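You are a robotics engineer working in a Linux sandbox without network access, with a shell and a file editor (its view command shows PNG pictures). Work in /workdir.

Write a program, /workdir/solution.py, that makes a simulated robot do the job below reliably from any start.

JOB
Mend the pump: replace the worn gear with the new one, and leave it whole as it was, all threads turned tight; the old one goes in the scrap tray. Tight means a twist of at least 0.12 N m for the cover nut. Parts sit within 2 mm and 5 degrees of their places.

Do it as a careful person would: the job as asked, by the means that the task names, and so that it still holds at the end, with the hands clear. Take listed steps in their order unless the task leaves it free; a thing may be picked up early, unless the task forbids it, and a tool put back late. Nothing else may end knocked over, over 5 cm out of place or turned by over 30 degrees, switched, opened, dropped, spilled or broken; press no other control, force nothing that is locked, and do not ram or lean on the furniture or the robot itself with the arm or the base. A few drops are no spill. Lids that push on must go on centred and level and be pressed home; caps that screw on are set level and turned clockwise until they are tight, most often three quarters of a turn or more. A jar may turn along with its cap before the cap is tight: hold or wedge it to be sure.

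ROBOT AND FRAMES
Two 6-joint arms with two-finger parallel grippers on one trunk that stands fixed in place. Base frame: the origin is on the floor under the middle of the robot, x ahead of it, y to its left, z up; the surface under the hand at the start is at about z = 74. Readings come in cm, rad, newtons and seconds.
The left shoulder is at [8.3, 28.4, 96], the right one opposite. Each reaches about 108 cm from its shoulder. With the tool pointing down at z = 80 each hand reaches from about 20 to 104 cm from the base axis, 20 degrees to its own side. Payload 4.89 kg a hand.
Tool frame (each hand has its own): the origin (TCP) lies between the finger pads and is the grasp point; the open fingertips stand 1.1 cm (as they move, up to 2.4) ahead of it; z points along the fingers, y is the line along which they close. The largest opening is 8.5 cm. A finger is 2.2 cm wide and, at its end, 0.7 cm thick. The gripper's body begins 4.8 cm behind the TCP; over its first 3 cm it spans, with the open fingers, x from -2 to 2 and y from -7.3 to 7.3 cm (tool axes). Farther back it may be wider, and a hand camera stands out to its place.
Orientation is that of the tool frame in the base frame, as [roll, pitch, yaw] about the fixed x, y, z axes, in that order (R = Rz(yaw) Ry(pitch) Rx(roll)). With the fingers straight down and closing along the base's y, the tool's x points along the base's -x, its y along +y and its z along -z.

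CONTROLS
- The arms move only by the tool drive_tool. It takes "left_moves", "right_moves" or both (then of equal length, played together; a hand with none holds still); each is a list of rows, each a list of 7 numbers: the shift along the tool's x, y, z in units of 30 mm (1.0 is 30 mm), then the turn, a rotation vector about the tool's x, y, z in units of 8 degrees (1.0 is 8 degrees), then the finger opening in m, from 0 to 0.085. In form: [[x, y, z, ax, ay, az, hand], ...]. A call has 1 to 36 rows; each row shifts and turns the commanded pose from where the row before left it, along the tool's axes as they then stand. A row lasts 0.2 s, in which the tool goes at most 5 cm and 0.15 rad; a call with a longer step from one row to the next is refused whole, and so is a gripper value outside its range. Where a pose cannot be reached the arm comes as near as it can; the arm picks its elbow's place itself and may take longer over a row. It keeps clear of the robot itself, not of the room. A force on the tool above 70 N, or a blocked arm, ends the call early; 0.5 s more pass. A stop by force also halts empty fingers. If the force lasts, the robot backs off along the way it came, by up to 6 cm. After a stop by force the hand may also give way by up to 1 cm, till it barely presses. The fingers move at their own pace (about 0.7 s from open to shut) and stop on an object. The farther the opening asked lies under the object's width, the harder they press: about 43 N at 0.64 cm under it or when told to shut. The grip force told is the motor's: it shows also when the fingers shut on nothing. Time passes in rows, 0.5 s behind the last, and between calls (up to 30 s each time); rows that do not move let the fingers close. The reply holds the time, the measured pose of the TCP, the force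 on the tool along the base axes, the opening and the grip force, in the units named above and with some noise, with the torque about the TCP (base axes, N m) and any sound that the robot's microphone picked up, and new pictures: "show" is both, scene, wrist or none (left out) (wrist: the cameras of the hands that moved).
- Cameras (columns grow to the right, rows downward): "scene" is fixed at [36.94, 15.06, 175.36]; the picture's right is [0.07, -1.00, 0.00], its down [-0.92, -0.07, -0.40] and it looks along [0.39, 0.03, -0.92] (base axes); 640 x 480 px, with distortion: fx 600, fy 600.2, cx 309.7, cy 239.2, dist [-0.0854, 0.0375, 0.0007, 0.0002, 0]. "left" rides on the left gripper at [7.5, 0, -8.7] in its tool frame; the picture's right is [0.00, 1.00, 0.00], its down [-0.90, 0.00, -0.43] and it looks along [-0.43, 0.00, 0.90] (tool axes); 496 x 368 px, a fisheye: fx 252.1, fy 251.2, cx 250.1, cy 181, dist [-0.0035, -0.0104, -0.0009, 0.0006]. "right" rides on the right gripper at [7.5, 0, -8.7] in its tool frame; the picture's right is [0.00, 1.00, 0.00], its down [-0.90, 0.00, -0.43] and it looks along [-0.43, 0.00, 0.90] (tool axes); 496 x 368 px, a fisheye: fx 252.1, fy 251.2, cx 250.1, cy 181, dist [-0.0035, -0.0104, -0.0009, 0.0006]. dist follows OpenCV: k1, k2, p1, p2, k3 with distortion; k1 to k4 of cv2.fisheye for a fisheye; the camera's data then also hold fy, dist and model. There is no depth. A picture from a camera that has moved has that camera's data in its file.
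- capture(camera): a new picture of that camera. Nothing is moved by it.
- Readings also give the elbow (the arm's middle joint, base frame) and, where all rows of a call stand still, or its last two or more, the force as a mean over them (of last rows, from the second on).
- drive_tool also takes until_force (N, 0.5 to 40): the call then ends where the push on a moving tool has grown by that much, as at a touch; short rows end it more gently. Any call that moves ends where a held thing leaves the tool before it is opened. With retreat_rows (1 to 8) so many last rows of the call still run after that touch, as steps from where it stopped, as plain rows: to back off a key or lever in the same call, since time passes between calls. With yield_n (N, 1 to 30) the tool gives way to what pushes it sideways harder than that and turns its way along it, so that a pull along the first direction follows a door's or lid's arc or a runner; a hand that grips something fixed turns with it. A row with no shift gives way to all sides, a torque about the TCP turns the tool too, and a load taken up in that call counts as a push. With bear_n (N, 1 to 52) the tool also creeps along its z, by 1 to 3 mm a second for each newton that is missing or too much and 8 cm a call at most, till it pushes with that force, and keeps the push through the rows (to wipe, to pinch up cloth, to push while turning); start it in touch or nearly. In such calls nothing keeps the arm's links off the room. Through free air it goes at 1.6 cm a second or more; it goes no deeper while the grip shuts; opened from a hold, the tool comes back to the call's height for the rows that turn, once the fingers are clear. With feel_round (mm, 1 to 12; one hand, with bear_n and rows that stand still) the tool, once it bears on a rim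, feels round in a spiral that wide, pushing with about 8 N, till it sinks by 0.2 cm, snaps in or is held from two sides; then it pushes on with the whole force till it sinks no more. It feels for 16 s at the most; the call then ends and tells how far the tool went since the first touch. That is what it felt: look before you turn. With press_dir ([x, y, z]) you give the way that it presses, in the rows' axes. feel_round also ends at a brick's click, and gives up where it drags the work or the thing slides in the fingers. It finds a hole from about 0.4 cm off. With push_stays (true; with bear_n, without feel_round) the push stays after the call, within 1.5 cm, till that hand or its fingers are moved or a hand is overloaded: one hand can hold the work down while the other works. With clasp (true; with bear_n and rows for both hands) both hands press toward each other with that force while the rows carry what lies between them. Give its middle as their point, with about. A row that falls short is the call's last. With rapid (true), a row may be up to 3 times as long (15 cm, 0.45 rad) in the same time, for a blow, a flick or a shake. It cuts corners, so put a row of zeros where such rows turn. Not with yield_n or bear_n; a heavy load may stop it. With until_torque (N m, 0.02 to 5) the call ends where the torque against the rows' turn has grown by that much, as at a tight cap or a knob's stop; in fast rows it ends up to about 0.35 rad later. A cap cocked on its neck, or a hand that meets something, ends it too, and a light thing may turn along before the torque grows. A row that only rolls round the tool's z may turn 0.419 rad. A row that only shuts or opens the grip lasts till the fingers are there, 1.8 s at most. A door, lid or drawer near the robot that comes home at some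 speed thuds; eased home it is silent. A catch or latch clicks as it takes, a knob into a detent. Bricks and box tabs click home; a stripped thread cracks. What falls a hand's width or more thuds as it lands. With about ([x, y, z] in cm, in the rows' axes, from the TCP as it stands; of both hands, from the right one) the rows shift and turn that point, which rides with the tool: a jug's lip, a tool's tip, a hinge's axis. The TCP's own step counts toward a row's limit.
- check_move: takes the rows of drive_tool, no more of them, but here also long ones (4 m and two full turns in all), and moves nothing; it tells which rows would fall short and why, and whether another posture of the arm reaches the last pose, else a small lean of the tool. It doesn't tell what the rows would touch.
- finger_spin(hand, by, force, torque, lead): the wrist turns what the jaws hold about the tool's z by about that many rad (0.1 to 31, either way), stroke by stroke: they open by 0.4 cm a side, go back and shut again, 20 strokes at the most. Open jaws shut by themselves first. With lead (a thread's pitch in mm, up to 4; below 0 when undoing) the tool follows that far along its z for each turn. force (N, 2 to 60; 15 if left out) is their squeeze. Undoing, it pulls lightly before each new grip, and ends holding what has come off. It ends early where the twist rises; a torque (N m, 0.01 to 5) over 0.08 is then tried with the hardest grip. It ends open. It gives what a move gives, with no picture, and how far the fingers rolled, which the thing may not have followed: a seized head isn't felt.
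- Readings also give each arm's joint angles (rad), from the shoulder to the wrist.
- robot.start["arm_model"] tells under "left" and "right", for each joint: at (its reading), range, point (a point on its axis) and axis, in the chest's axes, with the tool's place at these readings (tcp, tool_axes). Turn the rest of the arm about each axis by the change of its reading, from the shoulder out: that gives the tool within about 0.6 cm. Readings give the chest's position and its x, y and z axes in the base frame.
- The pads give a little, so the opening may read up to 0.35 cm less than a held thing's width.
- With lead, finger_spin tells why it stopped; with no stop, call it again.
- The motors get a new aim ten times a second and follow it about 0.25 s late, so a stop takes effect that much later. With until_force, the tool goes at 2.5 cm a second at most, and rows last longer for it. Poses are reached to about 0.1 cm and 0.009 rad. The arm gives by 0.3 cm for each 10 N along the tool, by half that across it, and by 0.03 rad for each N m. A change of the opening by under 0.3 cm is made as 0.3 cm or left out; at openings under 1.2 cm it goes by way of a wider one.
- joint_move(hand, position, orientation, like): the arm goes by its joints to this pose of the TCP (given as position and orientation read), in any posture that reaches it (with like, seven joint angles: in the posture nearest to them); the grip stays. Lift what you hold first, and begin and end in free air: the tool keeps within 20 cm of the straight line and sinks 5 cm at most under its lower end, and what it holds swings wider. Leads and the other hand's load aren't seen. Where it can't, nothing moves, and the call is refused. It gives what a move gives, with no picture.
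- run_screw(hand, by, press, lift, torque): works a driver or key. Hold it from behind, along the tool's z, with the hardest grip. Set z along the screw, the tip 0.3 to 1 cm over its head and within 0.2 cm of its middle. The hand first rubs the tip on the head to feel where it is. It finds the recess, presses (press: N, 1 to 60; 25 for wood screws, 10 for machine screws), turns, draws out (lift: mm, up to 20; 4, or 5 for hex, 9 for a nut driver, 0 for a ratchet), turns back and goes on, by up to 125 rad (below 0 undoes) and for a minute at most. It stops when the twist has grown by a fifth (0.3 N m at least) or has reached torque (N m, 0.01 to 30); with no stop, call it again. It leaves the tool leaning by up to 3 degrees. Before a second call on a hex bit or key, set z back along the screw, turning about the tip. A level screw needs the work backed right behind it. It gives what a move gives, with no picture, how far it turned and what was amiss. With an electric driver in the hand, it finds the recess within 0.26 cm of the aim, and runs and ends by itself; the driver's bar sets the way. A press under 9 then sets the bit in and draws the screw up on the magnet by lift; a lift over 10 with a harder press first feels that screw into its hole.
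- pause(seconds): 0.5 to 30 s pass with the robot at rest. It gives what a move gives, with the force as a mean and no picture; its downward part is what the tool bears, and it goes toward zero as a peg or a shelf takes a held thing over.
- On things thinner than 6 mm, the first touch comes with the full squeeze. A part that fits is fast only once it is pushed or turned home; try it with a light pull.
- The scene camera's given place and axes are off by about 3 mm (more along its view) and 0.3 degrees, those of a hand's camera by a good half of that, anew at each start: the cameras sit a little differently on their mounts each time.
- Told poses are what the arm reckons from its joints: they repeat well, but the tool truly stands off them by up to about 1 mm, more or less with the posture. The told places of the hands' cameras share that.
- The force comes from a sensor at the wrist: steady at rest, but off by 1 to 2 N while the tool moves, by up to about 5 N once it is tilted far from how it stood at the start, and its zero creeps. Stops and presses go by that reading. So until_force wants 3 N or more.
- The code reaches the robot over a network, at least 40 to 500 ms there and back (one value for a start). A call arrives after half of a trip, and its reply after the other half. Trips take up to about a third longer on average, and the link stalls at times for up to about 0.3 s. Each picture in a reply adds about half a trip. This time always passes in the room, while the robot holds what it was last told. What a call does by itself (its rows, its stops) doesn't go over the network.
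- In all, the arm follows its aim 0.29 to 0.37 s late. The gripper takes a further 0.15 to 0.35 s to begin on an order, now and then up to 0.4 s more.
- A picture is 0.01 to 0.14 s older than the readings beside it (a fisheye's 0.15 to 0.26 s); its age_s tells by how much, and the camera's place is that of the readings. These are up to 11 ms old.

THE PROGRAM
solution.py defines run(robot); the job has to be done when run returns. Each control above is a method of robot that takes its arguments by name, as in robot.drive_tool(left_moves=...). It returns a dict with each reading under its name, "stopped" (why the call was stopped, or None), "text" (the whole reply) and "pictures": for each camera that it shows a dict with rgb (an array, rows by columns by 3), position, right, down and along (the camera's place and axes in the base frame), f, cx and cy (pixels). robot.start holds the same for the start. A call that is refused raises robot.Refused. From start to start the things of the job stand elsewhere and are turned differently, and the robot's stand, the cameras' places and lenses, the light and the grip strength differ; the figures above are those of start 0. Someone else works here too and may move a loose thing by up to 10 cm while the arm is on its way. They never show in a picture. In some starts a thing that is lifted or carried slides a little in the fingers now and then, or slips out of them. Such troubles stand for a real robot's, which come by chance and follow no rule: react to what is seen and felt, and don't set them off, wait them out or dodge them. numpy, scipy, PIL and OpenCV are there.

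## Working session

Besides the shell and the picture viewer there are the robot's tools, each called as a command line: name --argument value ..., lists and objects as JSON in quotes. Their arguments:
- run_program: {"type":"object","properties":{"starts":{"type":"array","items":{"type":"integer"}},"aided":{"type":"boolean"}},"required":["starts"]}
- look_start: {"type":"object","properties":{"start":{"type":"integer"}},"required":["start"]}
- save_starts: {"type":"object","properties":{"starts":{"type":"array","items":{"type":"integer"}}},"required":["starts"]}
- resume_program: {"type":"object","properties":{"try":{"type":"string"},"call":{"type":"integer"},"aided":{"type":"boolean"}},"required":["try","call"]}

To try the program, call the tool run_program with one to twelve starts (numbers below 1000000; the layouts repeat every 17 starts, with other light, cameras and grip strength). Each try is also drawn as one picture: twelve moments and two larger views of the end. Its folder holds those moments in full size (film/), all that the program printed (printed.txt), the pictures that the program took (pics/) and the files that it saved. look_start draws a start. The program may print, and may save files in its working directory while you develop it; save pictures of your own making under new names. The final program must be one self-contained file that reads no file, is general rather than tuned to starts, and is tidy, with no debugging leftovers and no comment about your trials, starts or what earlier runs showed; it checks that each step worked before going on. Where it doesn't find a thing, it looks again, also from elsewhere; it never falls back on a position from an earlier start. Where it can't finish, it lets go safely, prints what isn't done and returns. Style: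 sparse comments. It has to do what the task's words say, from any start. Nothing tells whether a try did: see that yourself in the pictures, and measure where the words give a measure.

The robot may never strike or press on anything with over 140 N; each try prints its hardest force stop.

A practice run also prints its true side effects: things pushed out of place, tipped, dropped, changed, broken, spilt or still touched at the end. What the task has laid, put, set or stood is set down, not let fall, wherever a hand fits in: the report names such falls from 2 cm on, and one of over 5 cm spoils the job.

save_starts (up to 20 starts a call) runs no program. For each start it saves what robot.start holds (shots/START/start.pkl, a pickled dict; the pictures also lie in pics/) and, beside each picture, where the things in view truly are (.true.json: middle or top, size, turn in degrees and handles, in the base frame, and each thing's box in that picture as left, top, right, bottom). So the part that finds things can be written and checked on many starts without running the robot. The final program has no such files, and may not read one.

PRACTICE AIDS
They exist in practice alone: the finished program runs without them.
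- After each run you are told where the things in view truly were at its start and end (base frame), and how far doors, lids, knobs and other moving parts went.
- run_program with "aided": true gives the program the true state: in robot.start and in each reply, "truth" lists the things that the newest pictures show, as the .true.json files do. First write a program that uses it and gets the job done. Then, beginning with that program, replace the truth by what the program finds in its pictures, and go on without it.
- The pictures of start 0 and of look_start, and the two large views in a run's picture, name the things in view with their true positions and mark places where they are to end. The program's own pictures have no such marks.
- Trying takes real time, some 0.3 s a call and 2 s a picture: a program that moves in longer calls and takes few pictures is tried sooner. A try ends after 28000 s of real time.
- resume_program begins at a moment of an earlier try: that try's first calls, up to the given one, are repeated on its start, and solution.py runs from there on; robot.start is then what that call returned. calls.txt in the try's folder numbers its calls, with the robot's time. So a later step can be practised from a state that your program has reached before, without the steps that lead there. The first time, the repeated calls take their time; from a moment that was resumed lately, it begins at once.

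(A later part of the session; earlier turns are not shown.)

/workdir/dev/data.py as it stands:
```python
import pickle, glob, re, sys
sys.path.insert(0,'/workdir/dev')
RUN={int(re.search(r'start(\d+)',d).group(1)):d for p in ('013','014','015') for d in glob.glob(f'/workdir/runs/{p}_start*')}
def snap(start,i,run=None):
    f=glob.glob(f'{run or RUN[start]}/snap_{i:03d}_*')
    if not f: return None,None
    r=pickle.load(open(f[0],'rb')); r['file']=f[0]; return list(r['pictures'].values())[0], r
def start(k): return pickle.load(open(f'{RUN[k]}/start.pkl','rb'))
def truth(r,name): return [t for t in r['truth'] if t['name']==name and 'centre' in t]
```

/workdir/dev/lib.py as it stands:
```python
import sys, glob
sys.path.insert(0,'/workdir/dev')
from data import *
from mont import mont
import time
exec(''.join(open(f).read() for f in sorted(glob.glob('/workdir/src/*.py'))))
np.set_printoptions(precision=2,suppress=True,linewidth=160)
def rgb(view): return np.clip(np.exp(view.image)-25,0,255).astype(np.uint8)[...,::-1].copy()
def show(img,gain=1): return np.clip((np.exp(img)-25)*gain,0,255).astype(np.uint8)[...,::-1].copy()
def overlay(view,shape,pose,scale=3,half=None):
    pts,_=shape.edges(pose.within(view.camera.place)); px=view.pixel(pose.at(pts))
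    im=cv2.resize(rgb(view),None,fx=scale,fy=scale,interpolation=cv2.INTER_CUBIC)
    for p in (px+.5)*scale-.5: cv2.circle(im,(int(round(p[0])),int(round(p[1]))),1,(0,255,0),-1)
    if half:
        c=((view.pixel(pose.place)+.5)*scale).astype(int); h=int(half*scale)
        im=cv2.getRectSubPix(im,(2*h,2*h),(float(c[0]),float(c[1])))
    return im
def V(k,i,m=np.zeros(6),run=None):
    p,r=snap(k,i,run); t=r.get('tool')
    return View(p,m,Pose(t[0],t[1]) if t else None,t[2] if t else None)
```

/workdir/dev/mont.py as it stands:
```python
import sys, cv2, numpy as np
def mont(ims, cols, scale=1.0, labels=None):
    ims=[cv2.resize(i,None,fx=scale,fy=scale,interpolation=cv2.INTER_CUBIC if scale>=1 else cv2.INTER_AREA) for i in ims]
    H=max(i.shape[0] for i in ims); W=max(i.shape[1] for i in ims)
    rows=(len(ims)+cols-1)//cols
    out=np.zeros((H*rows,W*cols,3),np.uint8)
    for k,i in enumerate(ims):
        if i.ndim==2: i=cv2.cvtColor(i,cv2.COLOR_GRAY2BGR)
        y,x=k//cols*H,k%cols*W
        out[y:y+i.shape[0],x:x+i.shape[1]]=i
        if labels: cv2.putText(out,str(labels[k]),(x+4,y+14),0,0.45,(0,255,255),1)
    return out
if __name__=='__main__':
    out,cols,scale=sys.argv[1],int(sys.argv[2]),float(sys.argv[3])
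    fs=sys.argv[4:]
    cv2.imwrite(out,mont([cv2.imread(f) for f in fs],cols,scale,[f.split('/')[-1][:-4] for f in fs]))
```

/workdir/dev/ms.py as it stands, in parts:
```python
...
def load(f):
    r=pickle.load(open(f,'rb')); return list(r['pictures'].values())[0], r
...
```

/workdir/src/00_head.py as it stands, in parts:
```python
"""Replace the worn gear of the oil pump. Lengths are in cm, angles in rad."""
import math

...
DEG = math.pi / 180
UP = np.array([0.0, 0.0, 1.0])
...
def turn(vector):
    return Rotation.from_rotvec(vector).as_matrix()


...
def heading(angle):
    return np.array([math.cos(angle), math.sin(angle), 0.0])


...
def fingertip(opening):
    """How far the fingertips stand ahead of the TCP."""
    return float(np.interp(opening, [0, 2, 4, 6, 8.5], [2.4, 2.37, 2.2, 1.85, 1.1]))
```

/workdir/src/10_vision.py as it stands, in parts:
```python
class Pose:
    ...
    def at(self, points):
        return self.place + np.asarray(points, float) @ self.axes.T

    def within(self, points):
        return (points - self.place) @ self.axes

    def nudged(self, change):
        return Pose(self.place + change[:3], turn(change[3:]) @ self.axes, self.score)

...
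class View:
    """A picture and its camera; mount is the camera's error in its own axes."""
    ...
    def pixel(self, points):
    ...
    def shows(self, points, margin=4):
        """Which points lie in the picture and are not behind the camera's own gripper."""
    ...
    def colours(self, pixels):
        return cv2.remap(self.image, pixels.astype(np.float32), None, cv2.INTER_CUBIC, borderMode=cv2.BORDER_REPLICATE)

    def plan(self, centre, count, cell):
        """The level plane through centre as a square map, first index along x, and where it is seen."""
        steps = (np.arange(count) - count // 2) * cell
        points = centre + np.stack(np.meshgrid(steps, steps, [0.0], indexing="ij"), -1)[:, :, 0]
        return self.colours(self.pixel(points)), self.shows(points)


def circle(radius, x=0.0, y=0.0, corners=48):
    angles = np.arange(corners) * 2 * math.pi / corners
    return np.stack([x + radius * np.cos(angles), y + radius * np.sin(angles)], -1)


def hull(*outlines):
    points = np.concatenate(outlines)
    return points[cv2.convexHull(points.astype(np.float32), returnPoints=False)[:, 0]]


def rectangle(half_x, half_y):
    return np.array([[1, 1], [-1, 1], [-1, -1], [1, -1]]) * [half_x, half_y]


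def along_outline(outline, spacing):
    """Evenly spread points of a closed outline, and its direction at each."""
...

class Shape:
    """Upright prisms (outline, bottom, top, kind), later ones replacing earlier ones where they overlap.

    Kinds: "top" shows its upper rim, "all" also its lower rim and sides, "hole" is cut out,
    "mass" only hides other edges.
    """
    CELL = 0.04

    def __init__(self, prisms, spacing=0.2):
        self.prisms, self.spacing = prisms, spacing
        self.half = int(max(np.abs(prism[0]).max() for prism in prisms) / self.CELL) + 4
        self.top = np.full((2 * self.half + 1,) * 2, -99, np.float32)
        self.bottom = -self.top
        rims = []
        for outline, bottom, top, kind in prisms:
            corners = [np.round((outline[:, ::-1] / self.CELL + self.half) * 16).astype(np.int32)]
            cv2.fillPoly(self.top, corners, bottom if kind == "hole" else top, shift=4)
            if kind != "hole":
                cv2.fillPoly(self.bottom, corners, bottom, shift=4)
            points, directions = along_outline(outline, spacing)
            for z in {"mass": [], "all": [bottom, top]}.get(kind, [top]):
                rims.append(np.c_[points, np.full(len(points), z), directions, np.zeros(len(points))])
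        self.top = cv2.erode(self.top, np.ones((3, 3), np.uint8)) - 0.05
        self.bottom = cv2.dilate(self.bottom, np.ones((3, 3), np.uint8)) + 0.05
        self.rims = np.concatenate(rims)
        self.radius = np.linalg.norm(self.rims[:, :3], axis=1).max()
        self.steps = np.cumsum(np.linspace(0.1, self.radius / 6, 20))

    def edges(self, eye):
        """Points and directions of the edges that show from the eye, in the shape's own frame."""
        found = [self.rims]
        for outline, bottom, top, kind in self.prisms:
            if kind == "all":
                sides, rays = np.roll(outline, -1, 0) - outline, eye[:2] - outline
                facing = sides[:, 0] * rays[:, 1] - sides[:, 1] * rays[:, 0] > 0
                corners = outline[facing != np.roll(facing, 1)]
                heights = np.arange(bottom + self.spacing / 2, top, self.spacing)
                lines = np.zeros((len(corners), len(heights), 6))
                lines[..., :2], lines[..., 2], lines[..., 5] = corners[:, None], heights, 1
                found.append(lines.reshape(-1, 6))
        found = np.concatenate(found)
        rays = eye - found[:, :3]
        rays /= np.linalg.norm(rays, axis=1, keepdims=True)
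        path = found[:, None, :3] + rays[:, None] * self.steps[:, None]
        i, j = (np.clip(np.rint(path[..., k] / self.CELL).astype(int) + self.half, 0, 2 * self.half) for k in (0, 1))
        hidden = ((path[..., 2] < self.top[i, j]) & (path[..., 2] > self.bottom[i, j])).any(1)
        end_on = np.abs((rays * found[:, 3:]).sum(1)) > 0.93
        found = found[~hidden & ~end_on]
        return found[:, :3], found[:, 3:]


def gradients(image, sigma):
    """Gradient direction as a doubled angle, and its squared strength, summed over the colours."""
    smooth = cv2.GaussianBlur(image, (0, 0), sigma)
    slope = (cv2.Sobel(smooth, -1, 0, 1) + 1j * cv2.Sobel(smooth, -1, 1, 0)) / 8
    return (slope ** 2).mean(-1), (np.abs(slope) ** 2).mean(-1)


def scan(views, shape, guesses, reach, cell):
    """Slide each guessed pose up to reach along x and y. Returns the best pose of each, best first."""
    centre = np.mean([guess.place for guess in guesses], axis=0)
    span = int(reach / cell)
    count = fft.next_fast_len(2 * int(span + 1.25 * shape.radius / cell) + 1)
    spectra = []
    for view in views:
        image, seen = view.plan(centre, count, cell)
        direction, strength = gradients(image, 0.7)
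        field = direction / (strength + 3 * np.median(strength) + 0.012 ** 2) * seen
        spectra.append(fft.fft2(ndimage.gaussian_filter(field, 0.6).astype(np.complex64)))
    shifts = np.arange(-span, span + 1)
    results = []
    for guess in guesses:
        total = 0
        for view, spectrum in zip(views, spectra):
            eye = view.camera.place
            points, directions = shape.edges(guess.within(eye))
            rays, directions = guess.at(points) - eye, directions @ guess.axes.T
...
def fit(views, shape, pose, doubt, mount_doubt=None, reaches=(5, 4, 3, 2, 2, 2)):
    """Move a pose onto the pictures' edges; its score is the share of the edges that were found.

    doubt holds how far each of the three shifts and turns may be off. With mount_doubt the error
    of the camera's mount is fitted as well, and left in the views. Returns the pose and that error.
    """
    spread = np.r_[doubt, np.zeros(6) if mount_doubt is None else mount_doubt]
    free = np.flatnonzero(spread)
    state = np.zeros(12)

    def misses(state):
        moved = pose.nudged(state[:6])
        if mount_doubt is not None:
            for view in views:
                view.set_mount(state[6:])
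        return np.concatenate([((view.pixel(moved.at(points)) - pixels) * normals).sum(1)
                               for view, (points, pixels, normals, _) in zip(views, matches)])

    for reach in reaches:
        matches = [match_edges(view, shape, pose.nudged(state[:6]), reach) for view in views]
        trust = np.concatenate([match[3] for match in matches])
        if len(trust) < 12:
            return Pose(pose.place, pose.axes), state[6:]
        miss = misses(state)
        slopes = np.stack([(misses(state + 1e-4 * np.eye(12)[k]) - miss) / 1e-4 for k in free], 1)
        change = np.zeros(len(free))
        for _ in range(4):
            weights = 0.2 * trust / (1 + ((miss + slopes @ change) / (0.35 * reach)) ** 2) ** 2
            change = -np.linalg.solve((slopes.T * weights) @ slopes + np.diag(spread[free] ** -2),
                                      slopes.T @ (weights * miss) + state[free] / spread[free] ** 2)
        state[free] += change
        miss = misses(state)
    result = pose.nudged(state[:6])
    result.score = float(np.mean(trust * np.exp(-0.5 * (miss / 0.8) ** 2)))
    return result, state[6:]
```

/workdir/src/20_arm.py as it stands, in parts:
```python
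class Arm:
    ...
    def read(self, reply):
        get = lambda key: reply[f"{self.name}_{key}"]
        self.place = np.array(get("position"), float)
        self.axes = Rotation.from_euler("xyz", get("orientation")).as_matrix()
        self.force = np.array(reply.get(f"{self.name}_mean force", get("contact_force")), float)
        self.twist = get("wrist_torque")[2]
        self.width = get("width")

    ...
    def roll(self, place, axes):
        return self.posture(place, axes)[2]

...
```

```bash
cd /workdir && python3 - <<'E'
s=open('src/10_vision.py').read()
s=s.replace('''    def nudged(self, change):''','''    def __matmul__(self, other):
        return Pose(self.at(other.place), self.axes @ other.axes)

    def inverse(self):
        return Pose(-self.place @ self.axes, self.axes.T)

    def nudged(self, change):''')
s=s.replace("return Pose(self.place + change[:3], turn(change[3:]) @ self.axes, self.score)","return Pose(self.place + change[:3], turn(change[3:]) @ self.axes)")
a=s.index('class Shape:'); b=s.index('def gradients')
s=s[:a]+'''class Shape:
    """A solid of upright prisms (outline, bottom, top, marks); later ones replace earlier ones.

    The marks name the edges that show in pictures (top, bottom, sides) and whether it is a hole.
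    """
    CELL = 0.04

    def __init__(self, prisms, spacing=0.2):
        self.prisms, self.spacing = prisms, spacing
        self.half = int(max(np.abs(prism[0]).max() for prism in prisms) / self.CELL) + 4
        self.top = np.full((2 * self.half + 1,) * 2, -99, np.float32)
        self.bottom = -self.top
        rims = []
        for outline, bottom, top, marks in prisms:
            corners = [np.round((outline[:, ::-1] / self.CELL + self.half) * 16).astype(np.int32)]
            cv2.fillPoly(self.top, corners, bottom if "hole" in marks else top, shift=4)
            cv2.fillPoly(self.bottom, corners, bottom, shift=4)
            points, directions = along_outline(outline, spacing)
            for z in [top] * ("top" in marks) + [bottom] * ("bottom" in marks):
                rims.append(np.c_[points, np.full(len(points), z), directions, np.zeros(len(points))])
        self.top = cv2.erode(self.top, np.ones((3, 3), np.uint8)) - 0.05
        self.bottom = cv2.dilate(self.bottom, np.ones((3, 3), np.uint8)) + 0.05
        self.rims = np.concatenate(rims)
        self.corners = np.array([[*point, z] for prism in prisms for point in prism[0] for z in prism[1:3]])
        self.radius = np.linalg.norm(self.corners, axis=1).max()
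        self.steps = np.cumsum(np.linspace(0.1, self.radius / 6, 20))

    def contains(self, points):
        i, j = (np.clip(np.rint(points[..., k] / self.CELL).astype(int) + self.half, 0, 2 * self.half) for k in (0, 1))
        return (points[..., 2] < self.top[i, j]) & (points[..., 2] > self.bottom[i, j])

    def resting(self, place, axes):
        """The pose with these axes in which the shape stands on the level of place, above it."""
        return Pose(place - UP * (self.corners @ axes[2]).min(), axes)

    def edges(self, eye):
        """Points and directions of the edges that show from the eye, in the shape's own frame."""
        found = [self.rims]
        for outline, bottom, top, marks in self.prisms:
            if "sides" in marks:
                sides, rays = np.roll(outline, -1, 0) - outline, eye[:2] - outline
                facing = sides[:, 0] * rays[:, 1] - sides[:, 1] * rays[:, 0] > 0
                corners = outline[facing != np.roll(facing, 1)]
                heights = np.arange(bottom + self.spacing / 2, top, self.spacing)
                lines = np.zeros((len(corners), len(heights), 6))
                lines[..., :2], lines[..., 2], lines[..., 5] = corners[:, None], heights, 1
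                found.append(lines.reshape(-1, 6))
        found = np.concatenate(found)
        rays = eye - found[:, :3]
        rays /= np.linalg.norm(rays, axis=1, keepdims=True)
        hidden = self.contains(found[:, None, :3] + rays[:, None] * self.steps[:, None]).any(1)
        end_on = np.abs((rays * found[:, 3:]).sum(1)) > 0.93
        found = found[~hidden & ~end_on]
        return found[:, :3], found[:, 3:]


'''+s[b:]
s=s.replace('''    def plan(self, centre, count, cell):
        """The level plane through centre as a square map, first index along x, and where it is seen."""
        steps = (np.arange(count) - count // 2) * cell
        points = centre + np.stack(np.meshgrid(steps, steps, [0.0], indexing="ij"), -1)[:, :, 0]
        return self.colours(self.pixel(points)), self.shows(points)
''','''    def plan(self, points):
        """The colours at a grid of points, and where they are in sight."""
        return self.colours(self.pixel(points)), self.shows(points)

    def warmth(self, points):
        """How much redder than the grey fingers these points look: steel 0, rust and brass 0.4."""
        fingers = self.tool.at([(1.1, side * (self.width / 2 + 0.35), fingertip(self.width) - back)
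                                for side in (-1, 1) for back in np.arange(0.4, 3, 0.2)])
        seen, grey = (self.colours(self.pixel(p)[None])[0] @ [1, 0, -1] for p in (points, fingers))
        return np.percentile(seen, 60) - np.median(grey)


def level_grid(centre, count, cell):
    steps = (np.arange(count) - count // 2) * cell
    return centre + np.stack(np.meshgrid(steps, steps, [0.0], indexing="ij"), -1)[:, :, 0]
''')
s=s.replace('''        image, seen = view.plan(centre, count, cell)
        direction, strength = gradients(image, 0.7)
        field = direction / (strength + 3 * np.median(strength) + 0.012 ** 2) * seen
''','''        image, shown = view.plan(level_grid(centre, count, cell))
        direction, strength = gradients(image, 0.7)
        field = direction / (strength + 3 * np.median(strength) + 0.012 ** 2) * shown
''')
s=s.replace('''    """Move a pose onto the pictures' edges; its score is the share of the edges that were found.
''','''    """Move a pose onto the pictures' edges, and score it.
''')
s=s.replace('''        miss = misses(state)
    result = pose.nudged(state[:6])
    result.score = float(np.mean(trust * np.exp(-0.5 * (miss / 0.8) ** 2)))
    return result, state[6:]
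''','''        misses(state)
    result = pose.nudged(state[:6])
    result.score = scan(views, shape, [result], 0, 0.08)[0].score
    return result, state[6:]


def sweep(views, shape, attitudes, centre, reach, cell):
    """Scan a wide area tile by tile. Returns the best pose of each tile, best first."""
    steps = np.arange(-math.ceil(reach / 20 - 0.5), math.ceil(reach / 20 + 0.5)) * 20.0
    best = [scan(views, shape, [Pose(centre + [x, y, 0], axes) for axes in attitudes], 10.5, cell)[0]
            for x in steps for y in steps]
    return sorted(best, key=lambda pose: -pose.score)


def clumps(views, centre, reach, radius):
    """Places where edges of all directions crowd within the radius and few lie around. Best first."""
    cell = radius / 13
    grid = level_grid(centre, int(2 * reach / cell), cell)
    distance = np.hypot(*np.mgrid[-29:30, -29:30]) / 13
    disc, ring = distance < 1, (distance > 1.6) & (distance < 2.2)
    mean = lambda image, over: cv2.filter2D(image.astype(np.float32), -1, over / over.sum())
    total, witnesses = 0, 0.5
    for view in views:
        image, shown = view.plan(grid)
        direction, strength = gradients(image, 0.8)
        scale = shown / (strength + 3 * np.median(strength) + 0.02 ** 2)
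        straight = np.hypot(mean(direction.real * scale, disc), mean(direction.imag * scale, disc))
        shown = mean(shown, disc) > 0.99
        total += shown * (mean(strength * scale, disc) - straight - 0.7 * mean(strength * scale, ring))
        witnesses += shown
    score = total / witnesses
    peaks = (score == ndimage.maximum_filter(score, 31)) & (score > 0.08)
    return sorted((Pose(place, score=s) for place, s in zip(grid[peaks], score[peaks])), key=lambda pose: -pose.score)


def bare_table(view, grid):
    """For each point of a grid on the table, how far the nearest thing or edge is."""
    image, shown = view.plan(grid)
    _, strength = gradients(image, 1.2)
    faint = strength > max(0.014 ** 2, 10 * np.median(strength[shown]))
    edges = ndimage.binary_propagation(faint & (strength > 0.03 ** 2), mask=faint)
    room = ndimage.distance_transform_edt(np.pad(shown & ~edges, 1))[1:-1, 1:-1] * (grid[1, 0, 0] - grid[0, 0, 0])
    patches, _ = ndimage.label(room > 1.2)
    return room * (patches == np.argmax(np.bincount(patches.ravel(), (patches > 0).ravel())))


def redness(view, grid):
    image, shown = view.plan(grid)
    return shown & (cv2.GaussianBlur(image, (0, 0), 1) @ [1, -1, 0] > 0.5), shown


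def red_tray(view, centre):
    """The outline of a red thing of the scrap tray's size at the level of centre, or None."""
    grid = level_grid(centre, 400, 0.3)
    patches, count = ndimage.label(ndimage.binary_closing(redness(view, grid)[0], iterations=2))
    for label in range(1, count + 1):
        points = grid[patches == label][:, :2].astype(np.float32)
        box = cv2.minAreaRect(points)
        if 11 < min(box[1]) < 18 and 14 < max(box[1]) < 21 and len(points) * 0.3 ** 2 > 130:
            return cv2.boxPoints(box)
    return None
''')
open('src/10_vision.py','w').write(s)
E
cat > src/12_shapes.py <<'E'


# The pump's frame: origin in the middle of the housing's top, x toward the drive gear.
STUD, SHAFT, HOUSING, DRIVE_TOP = 6.4, 1.8, 6.2, 4.0
PITCH, THREAD = 0.15, 0.9
COVER_OUTLINE = hull(circle(2.85, SHAFT), circle(2.85, -SHAFT), circle(1.3, STUD), circle(1.3, -STUD))
BOSS_OUTLINE = hull(circle(1.33, SHAFT), circle(1.33, -SHAFT))
NUT_OUTLINE = circle(0.99, corners=6)[:, ::-1]
TOOTH = [(1.32, -14), (1.6, -11.2), (1.85, -7.6), (2.15, -2.5), (2.15, 2.5), (1.85, 7.6), (1.6, 11.2), (1.32, 14)]
GEAR_OUTLINE = np.array([r * heading((36 * k + angle) * DEG)[:2] for k in range(10) for r, angle in TOOTH])
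SHAFT_PRISMS = [(circle(0.7, SHAFT), -5, 3.9, ""), (circle(0.6, SHAFT), -5, DRIVE_TOP, "top"), (circle(0.73, -SHAFT), -5, 2, "top")]
BASE_PRISMS = [(rectangle(10.5, 6.2), -HOUSING, -5.2, "top"), (rectangle(1.4, 5.4), -HOUSING, -1, "")]

SHAFTS = Shape(SHAFT_PRISMS, 0.15)
CLOSED_PUMP = Shape(BASE_PRISMS + [(COVER_OUTLINE, -5, 1, "top"), (BOSS_OUTLINE, -5, 1.95, "top")] + SHAFT_PRISMS
                    + [(circle(0.51, x), -5, 2, "top") for x in (-STUD, STUD)], 0.3)
OPEN_PUMP = Shape(BASE_PRISMS + [(COVER_OUTLINE, -5, 0, "top")] + SHAFT_PRISMS[:2]
                  + [(circle(0.42, x), -5, 2, "top") for x in (-STUD, STUD)], 0.3)
GEAR_FACE = Shape([(GEAR_OUTLINE, -1.5, 1.48, "top"), (circle(0.7), -1.5, 5.5, "")])
GEAR = Shape([(GEAR_OUTLINE, -1.48, 1.48, "top bottom sides"), (circle(0.68), -2.6, 3.5, "sides"),
              (circle(0.61), -2.7, 3.58, "top bottom")])
NUT = Shape([(NUT_OUTLINE, -0.5, 0.5, "top bottom sides"), (circle(0.51), -0.5, 0.5, "top bottom hole")], 0.1)
COVER = Shape([(COVER_OUTLINE, 0, 1, "top"), (BOSS_OUTLINE, 0, 1.95, "top")]
              + [(circle(0.75, x), 0, 1.95, "top hole") for x in (-SHAFT, SHAFT)]
              + [(circle(0.57, x), 0, 1, "top hole") for x in (-STUD, STUD)], 0.25)


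def attitudes(yaws, tilts=(0,), spin=0):
    return [turn(UP * yaw * DEG) @ turn([0, tilt * DEG, 0]) @ turn(UP * spin * DEG) for tilt in tilts for yaw in yaws]


def hand_points(opening):
    """Points on the outside of the gripper, in the tool frame."""
    fingers = [(x * (1.1 if back < 3.8 else 1.9), y * min(opening / 2 + 0.8 + 0.45 * back, 7.3), fingertip(opening) - back)
               for back in np.arange(0, 12, 0.75) for x in (-1, 0, 1) for y in (-1, 1)]
    return np.array(fingers + [(x, y, z) for x in (9.7, 6.7, -5.6) for y in (-2, 0, 2) for z in (-8.6, -12.3)])


# A grip: the height on the part's axis that comes between the pads, how far the fingertips go
# past it, the part's width there, the opening before it, and the closing directions in degrees.
Grip = namedtuple("Grip", "height beyond width opening closings")
# A sort of part: attitudes are the ways it can rest, radius its size in a picture, and room the
# bare table that it is given.
Sort = namedtuple("Sort", "shape attitudes radius room upright_grip lying_grip")
REST_TILTS = (0, 44, 90, 123)
NUTS = Sort(NUT, attitudes(range(0, 60, 6)) + attitudes(range(0, 180, 15), [90]), 1.0, 4.5,
            Grip(0, 0.32, 1.7, 2.8, range(0, 360, 60)), Grip(0, 0.5, 1.85, 3.0, range(0, 360, 30)))
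GEARS = Sort(GEAR, attitudes(range(0, 36, 6), [0, 180]) + attitudes(range(0, 360, 10), REST_TILTS[1:], 18), 2.1, 6.0,
             Grip(2.55, 0.7, 1.4, 3.0, range(0, 360, 18)), Grip(0, 0.9, 4.2, 5.6, range(0, 360, 18)))
COVERS = Sort(COVER, attitudes(range(0, 180, 3)), 7.7, 9.5,
              Grip(1.5, 0.35, 2.68, 4.2, (90, 270)), Grip(0.5, 0.3, 5.7, 7.0, (90, 270)))


class Part:
    def __init__(self, name, sort, seat, fitted=True, warmth=(-1, 2)):
        self.name, self.sort, self.seat, self.fitted, self.warmth = name, sort, Pose(seat), fitted, warmth
        self.pose = None

    @property
    def upright(self):
        return self.pose.tilt < 20 * DEG

    @property
    def grip(self):
        return self.sort.upright_grip if self.upright else self.sort.lying_grip

    def recognise(self, views, place, levels):
        """The best pose of this part within a few cm of place, on one of the levels."""
        shape, guesses = self.sort.shape, []
        cell = 0.08 if self.sort.radius < 3 else 0.12
        for level in levels:
            guesses += scan(views, shape, [shape.resting(np.append(place[:2], level), axes) for axes in self.sort.attitudes], 2.5, cell)
        guesses.sort(key=lambda pose: -pose.score)
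        poses = [fit(views, shape, guess, [1, 1, 0.15, 0, 0, 0.2], reaches=(3, 2, 2))[0] for guess in guesses[:4]]
        pose = max(poses, key=lambda pose: pose.score)
        askew = fit(views, shape, pose, [1, 1, 0.5, 0.2, 0.2, 0.2], reaches=(4, 4, 3, 2, 2))[0]
        if askew.score > pose.score + 0.06:
            pose = askew
        disc = np.concatenate([circle(radius, corners=24) for radius in (0.6, 0.75)])
        warmth = max(view.warmth(pose.place + np.c_[disc, np.full(len(disc), 0.5)]) for view in views)
        if not self.warmth[0] < warmth < self.warmth[1]:
            pose.score = 0.0
        return pose
E
sed -i 's/^import math$/import math\nfrom collections import namedtuple/' src/00_head.py
cd dev && cat > t_rec.py <<'E'
from lib import *
cal=pickle.load(open('cal.pkl','rb'))
new=Part('new',GEARS,[0,0,0],False,(-1,.2)); ims=[]
for k in range(17):
    m=cal[k][2]; out=[]
    for ids in ((5,6),(13,14)):
        if snap(k,ids[1])[0] is None or k==16: continue
        views=[V(k,i,m) for i in ids]; g=truth(snap(k,ids[1])[1],'new gear')[0]; c=np.array(g['centre']); t=time.time()
        p=new.recognise(views,c+[.7,-.5,0],[74,75.1,76.2]); off=cal[k][0]-np.array(truth(start(k),'pump cover')[0]['centre'])
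        out.append(f"{g['tilt']:3d} {p.tilt/DEG:5.1f} {p.at([0,0,.44])-c-[*off[:2],0]} s{p.score:.2f}")
    P=Pose(*cal[k][:2]); vs=[V(k,i,m) for i in (1,2,3)]
    false=[Part('x',GEARS,[0,0,0]).recognise(vs[a:a+2],P.at(x),[74,75.1,76.2]).score for a,x in ((0,[9,5,0]),(0,[0,5,0]),(1,[-9,5,0]),(1,[-19,3,0]),(0,[17,8,0]))]
    fn=[Part('x',NUTS,[0,0,0]).recognise(vs[a:a+2],P.at(x),[74,75.1,76.2]).score for a,x in ((0,[9,5,0]),(0,[0,5,0]),(1,[-19,3,0]),(0,[17,8,0]))]
    tn=Part('x',NUTS,[0,0,0],warmth=(.2,2)).recognise(vs[:2],P.at([6.4,0,0]),[81.2])
    print(k,' | '.join(out),np.array(false),np.array(fn),round(tn.score,2),P.within(tn.place),flush=True)
    v=V(k,0,m); grid=level_grid(P.place*[1,1,0]+[-12,0,74],240,.25); room=bare_table(v,grid)
    im=show(v.plan(grid)[0]); im[room>4.5,1]//=2; im[room>9.5,2]=255; ims.append(im[::-1,::-1])
    b=[red_tray(x,P.place*[1,1,0]+UP*77) for x in [View(p) for p in start(k)['pictures'].values()]+[v]]
    print('    tray',[None if x is None else (x.mean(0)-P.place[:2]).round(1).tolist() for x in b])
cv2.imwrite('/workdir/v/a.png',mont(ims,6,1.1))
E
python3 t_rec.py
```

```text
0   0   0.0 [ 0.04  0.03 -0.02] s0.59 |  45  41.7 [-0.02  0.06 -0.02] s0.48 [0.11 0.19 0.12 0.21 0.13] [0.27 0.37 0.17 0.22] 0.47 [6.35 0.01 1.56]
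    tray [[-0.5, -33.1], None, [-0.9, -32.1], None]
1   0   0.0 [-0.04  0.02  0.06] s0.57 |  90  85.9 [ 0.1  -0.12 -0.05] s0.57 [0.12 0.19 0.12 0.21 0.12] [0.2  0.36 0.18 0.21] 0.45 [ 6.37 -0.01  1.5 ]
    tray [[0.0, -33.6], [-1.2, -33.8], [-0.4, -32.2], None]
2   0   0.0 [ 0.02 -0.    0.03] s0.62 |  90  90.0 [ 0.    0.06 -0.05] s0.55 [0.1  0.17 0.11 0.21 0.1 ] [0.23 0.37 0.18 0.23] 0.5 [ 6.38 -0.01  1.55]
    tray [[0.1, -33.3], [-0.6, -33.5], [-1.2, -31.5], None]
3   0   0.0 [ 0.    0.05 -0.02] s0.59 |  90  92.8 [ 0.09 -0.01 -0.38] s0.54 [0.09 0.18 0.12 0.21 0.13] [0.25 0.35 0.18 0.25] 0.49 [6.38 0.01 1.54]
    tray [[-0.6, -33.1], [-0.2, -33.6], [-0.4, -30.6], None]
4   0   0.0 [ 0.01 -0.02 -0.01] s0.60 |  44  44.0 [0.06 0.01 0.17] s0.35 [0.19 0.18 0.18 0.18 0.11] [0.26 0.32 0.18 0.2 ] 0.52 [ 6.39 -0.01  1.54]
    tray [[-0.5, -33.7], [-0.9, -33.7], [-1.2, -32.1], None]
5 123 123.0 [ 0.04 -0.08  0.02] s0.42 [0.12 0.18 0.13 0.14 0.11] [0.21 0.36 0.24 0.21] 0.51 [6.35 0.02 1.63]
    tray [[-0.4, -32.8], [-0.2, -33.7], [-0.3, -32.4], None]
6   0   0.0 [0.05 0.02 0.01] s0.62 |  44  44.0 [0.   0.04 0.15] s0.31 [0.1  0.18 0.47 0.19 0.11] [0.3  0.35 0.18 0.21] 0.51 [6.36 0.01 1.59]
    tray [[-0.6, -33.6], [-0.7, -33.5], [-1.1, -32.4], None]
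7   0   0.0 [-0.01  0.02  0.02] s0.59 |  44  44.0 [0.01 0.05 0.2 ] s0.34 [0.1  0.16 0.12 0.2  0.1 ] [0.2  0.34 0.18 0.21] 0.46 [ 6.37 -0.    1.57]
    tray [[0.4, -33.1], [-1.2, -33.5], [-0.6, -32.1], None]
8   0   0.0 [0.02 0.11 0.04] s0.54 |  45  44.0 [-0.01  0.05  0.2 ] s0.33 [0.16 0.2  0.12 0.21 0.11] [0.28 0.39 0.2  0.24] 0.44 [6.37 0.03 1.56]
    tray [None, None, None, None]
9   0   0.0 [-0.01  0.03  0.09] s0.56 |  44  44.0 [-0.01 -0.03  0.13] s0.42 [0.18 0.2  0.12 0.21 0.11] [0.27 0.34 0.18 0.25] 0.49 [ 6.38 -0.    1.52]
    tray [[0.4, -31.0], [-0.3, -33.7], [0.0, -31.9], None]
10   0   0.0 [ 0.05  0.03 -0.02] s0.57 |  44  44.0 [-0.1  -0.03  0.07] s0.48 [0.09 0.19 0.1  0.21 0.11] [0.28 0.41 0.17 0.22] 0.51 [6.37 0.01 1.56]
    tray [[-1.0, -33.0], None, [-1.3, -30.8], None]
11   0   0.0 [0.01 0.02 0.05] s0.61 |  90  90.0 [ 0.01  0.04 -0.05] s0.49 [0.1  0.17 0.13 0.17 0.11] [0.25 0.33 0.18 0.27] 0.51 [6.38 0.01 1.56]
    tray [[0.6, -33.6], [-0.4, -33.3], [-0.3, -31.9], None]
12   0   0.0 [-0.    0.04  0.05] s0.54 |  90  90.0 [ 0.07 -0.02 -0.07] s0.54 [0.12 0.17 0.11 0.19 0.11] [0.21 0.34 0.19 0.23] 0.5 [ 6.35 -0.01  1.57]
    tray [[-0.0, -33.1], [-0.8, -32.8], None, None]
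13   0   0.0 [-0.02  0.06  0.06] s0.55 |  44  44.0 [0.01 0.12 0.23] s0.28 [0.09 0.15 0.11 0.19 0.12] [0.35 0.37 0.17 0.26] 0.42 [6.36 0.03 1.58]
    tray [[-0.4, -33.3], None, [-0.6, -31.8], None]
14   0   0.0 [ 0.03 -0.04  0.07] s0.56 |  43  42.1 [-0.09  0.03 -0.01] s0.43 [0.11 0.19 0.1  0.18 0.12] [0.26 0.39 0.16 0.24] 0.47 [6.35 0.   1.58]
    tray [None, [-0.2, -33.3], [-0.2, -31.6], None]
15   0   0.0 [-0.02  0.    0.11] s0.59 |  90  90.0 [ 0.05 -0.   -0.03] s0.49 [0.17 0.18 0.23 0.18 0.11] [0.27 0.37 0.17 0.23] 0.51 [6.37 0.01 1.54]
    tray [[-0.0, -33.3], None, [-0.8, -32.4], None]
16  [0.11 0.19 0.13 0.21 0.13] [0.28 0.33 0.17 0.23] 0.49 [ 6.36 -0.    1.54]
    tray [None, [-1.3, -33.4], [-1.1, -31.9], None]
```

View /workdir/v/a.png

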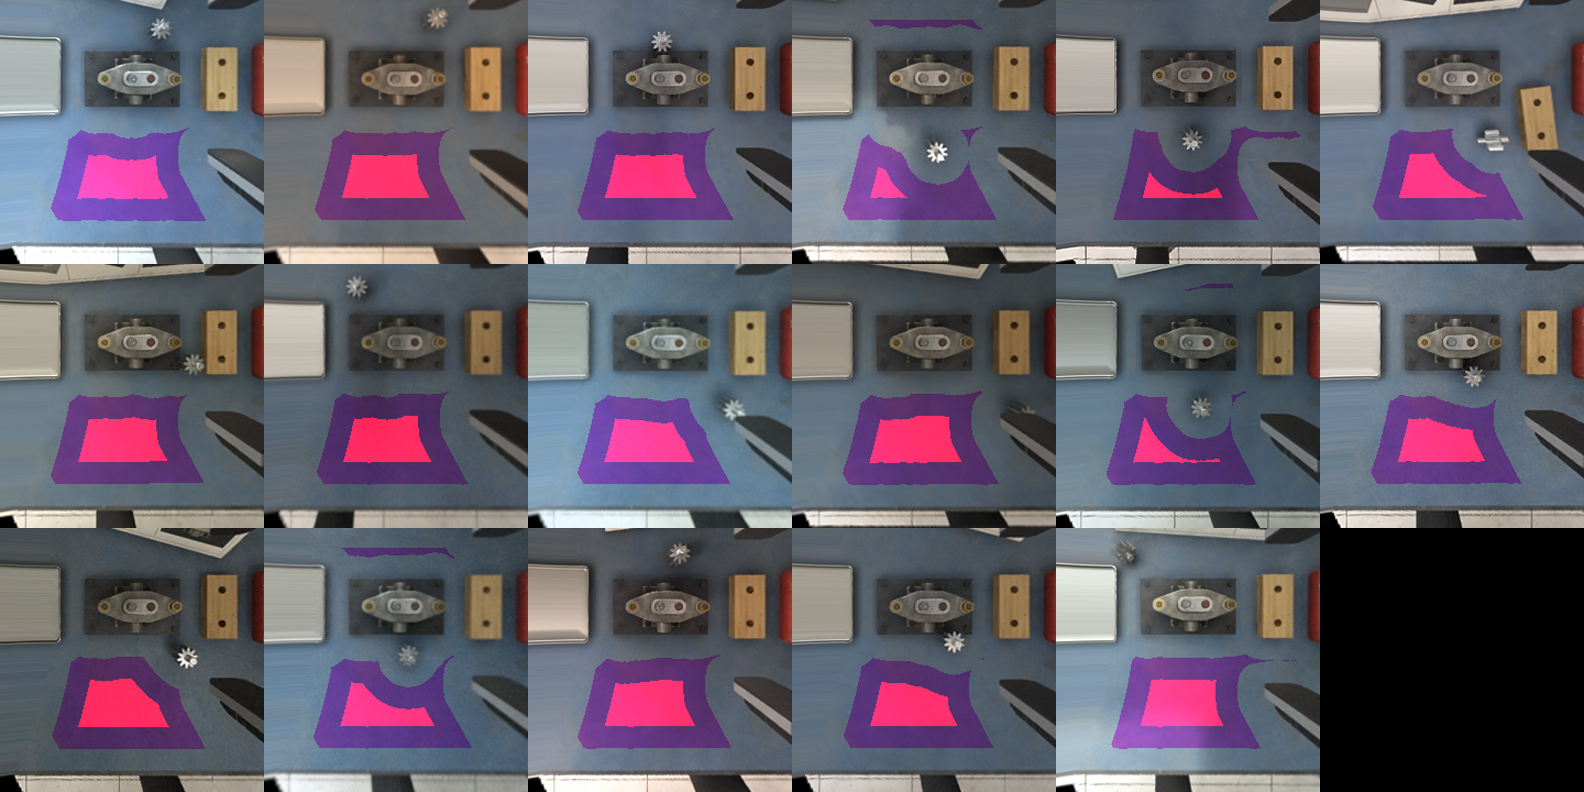

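```bash
cd /workdir/dev && cat > t_tray.py <<'E'
from lib import *
ims=[]
for k in range(17):
    c=np.array(truth(start(k),'pump cover')[0]['centre']); c[2]=77; o=[]
    for n,p in start(k)['pictures'].items():
        v=View(p); f=lambda d,n: (lambda im,s: (im@[1,-1,0])[s])(*v.plan(level_grid(c+d,n,.3)))
        t,w,a=f([0,-33.5,0],36),f([0,-19,-.8],14),f([0,0,0],400)
        m=np.median(a); o.append(f'{m:5.2f} tray {np.percentile(t,[20,50])-m if len(t) else None} wood {np.percentile(w,90)-m if len(w) else 0:.2f}')
        if k==8: ims.append(show(v.plan(level_grid(c,400,.3))[0])[::-1,::-1])
    print(k,' | '.join(o))
cv2.imwrite('/workdir/v/a.png',mont(ims,3))
E
python3 t_tray.py
```

```text
0 -0.04 tray [0.38 0.68] wood 0.26 | -0.23 tray [0.47 0.58] wood 0.24 | -0.07 tray [0.55 0.65] wood 0.21
1 -0.00 tray [0.52 0.61] wood 0.24 |  0.01 tray [0.59 0.69] wood 0.24 |  0.03 tray [0.61 0.71] wood 0.25
2 -0.11 tray [0.6 0.7] wood 0.29 | -0.00 tray [0.53 0.63] wood 0.20 | -0.01 tray [0.58 0.67] wood 0.20
3 -0.06 tray [0.52 0.65] wood 0.26 | -0.04 tray [0.55 0.65] wood 0.23 | -0.01 tray [0.56 0.67] wood 0.23
4 -0.06 tray [0.54 0.62] wood 0.27 |  0.01 tray [0.53 0.63] wood 0.20 |  0.02 tray [0.57 0.65] wood 0.21
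5 -0.01 tray [0.54 0.64] wood 0.09 | -0.03 tray [0.54 0.64] wood 0.13 |  0.01 tray [0.57 0.67] wood 0.07
6 -0.05 tray [0.59 0.68] wood 0.28 | -0.02 tray [0.47 0.57] wood 0.21 |  0.02 tray [0.55 0.64] wood 0.21
7 -0.08 tray [0.61 0.71] wood 0.29 |  0.00 tray [0.52 0.61] wood 0.19 | -0.04 tray [0.59 0.67] wood 0.26
8 -0.08 tray [0.45 0.55] wood 0.26 | -0.18 tray [0.51 0.62] wood 0.23 | -0.10 tray [0.23 0.45] wood 0.21
9  0.08 tray [0.54 0.63] wood 0.23 | -0.02 tray [0.52 0.61] wood 0.21 | -0.01 tray [0.58 0.66] wood 0.23
10 -0.11 tray [0.63 0.72] wood 0.26 | -0.05 tray [0.46 0.57] wood 0.21 | -0.05 tray [0.54 0.61] wood 0.19
11 -0.07 tray [0.63 0.73] wood 0.27 | -0.02 tray [0.5  0.58] wood 0.21 | -0.00 tray [0.58 0.7 ] wood 0.21
12 -0.10 tray [0.59 0.68] wood 0.27 | -0.03 tray [0.52 0.61] wood 0.21 | -0.01 tray [0.54 0.62] wood 0.22
13 -0.09 tray [0.6 0.7] wood 0.25 | -0.01 tray [0.39 0.48] wood 0.20 | -0.08 tray [0.57 0.65] wood 0.24
14 -0.06 tray [-0.15  0.08] wood 0.28 |  0.02 tray [0.55 0.65] wood 0.23 |  0.01 tray [0.58 0.68] wood 0.25
15 -0.15 tray [0.6  0.69] wood 0.28 | -0.05 tray [0.46 0.56] wood 0.25 | -0.00 tray [0.53 0.63] wood 0.21
16 -0.07 tray [0.46 0.6 ] wood 0.25 | -0.02 tray [0.43 0.54] wood 0.19 |  0.06 tray [0.54 0.61] wood 0.21
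```

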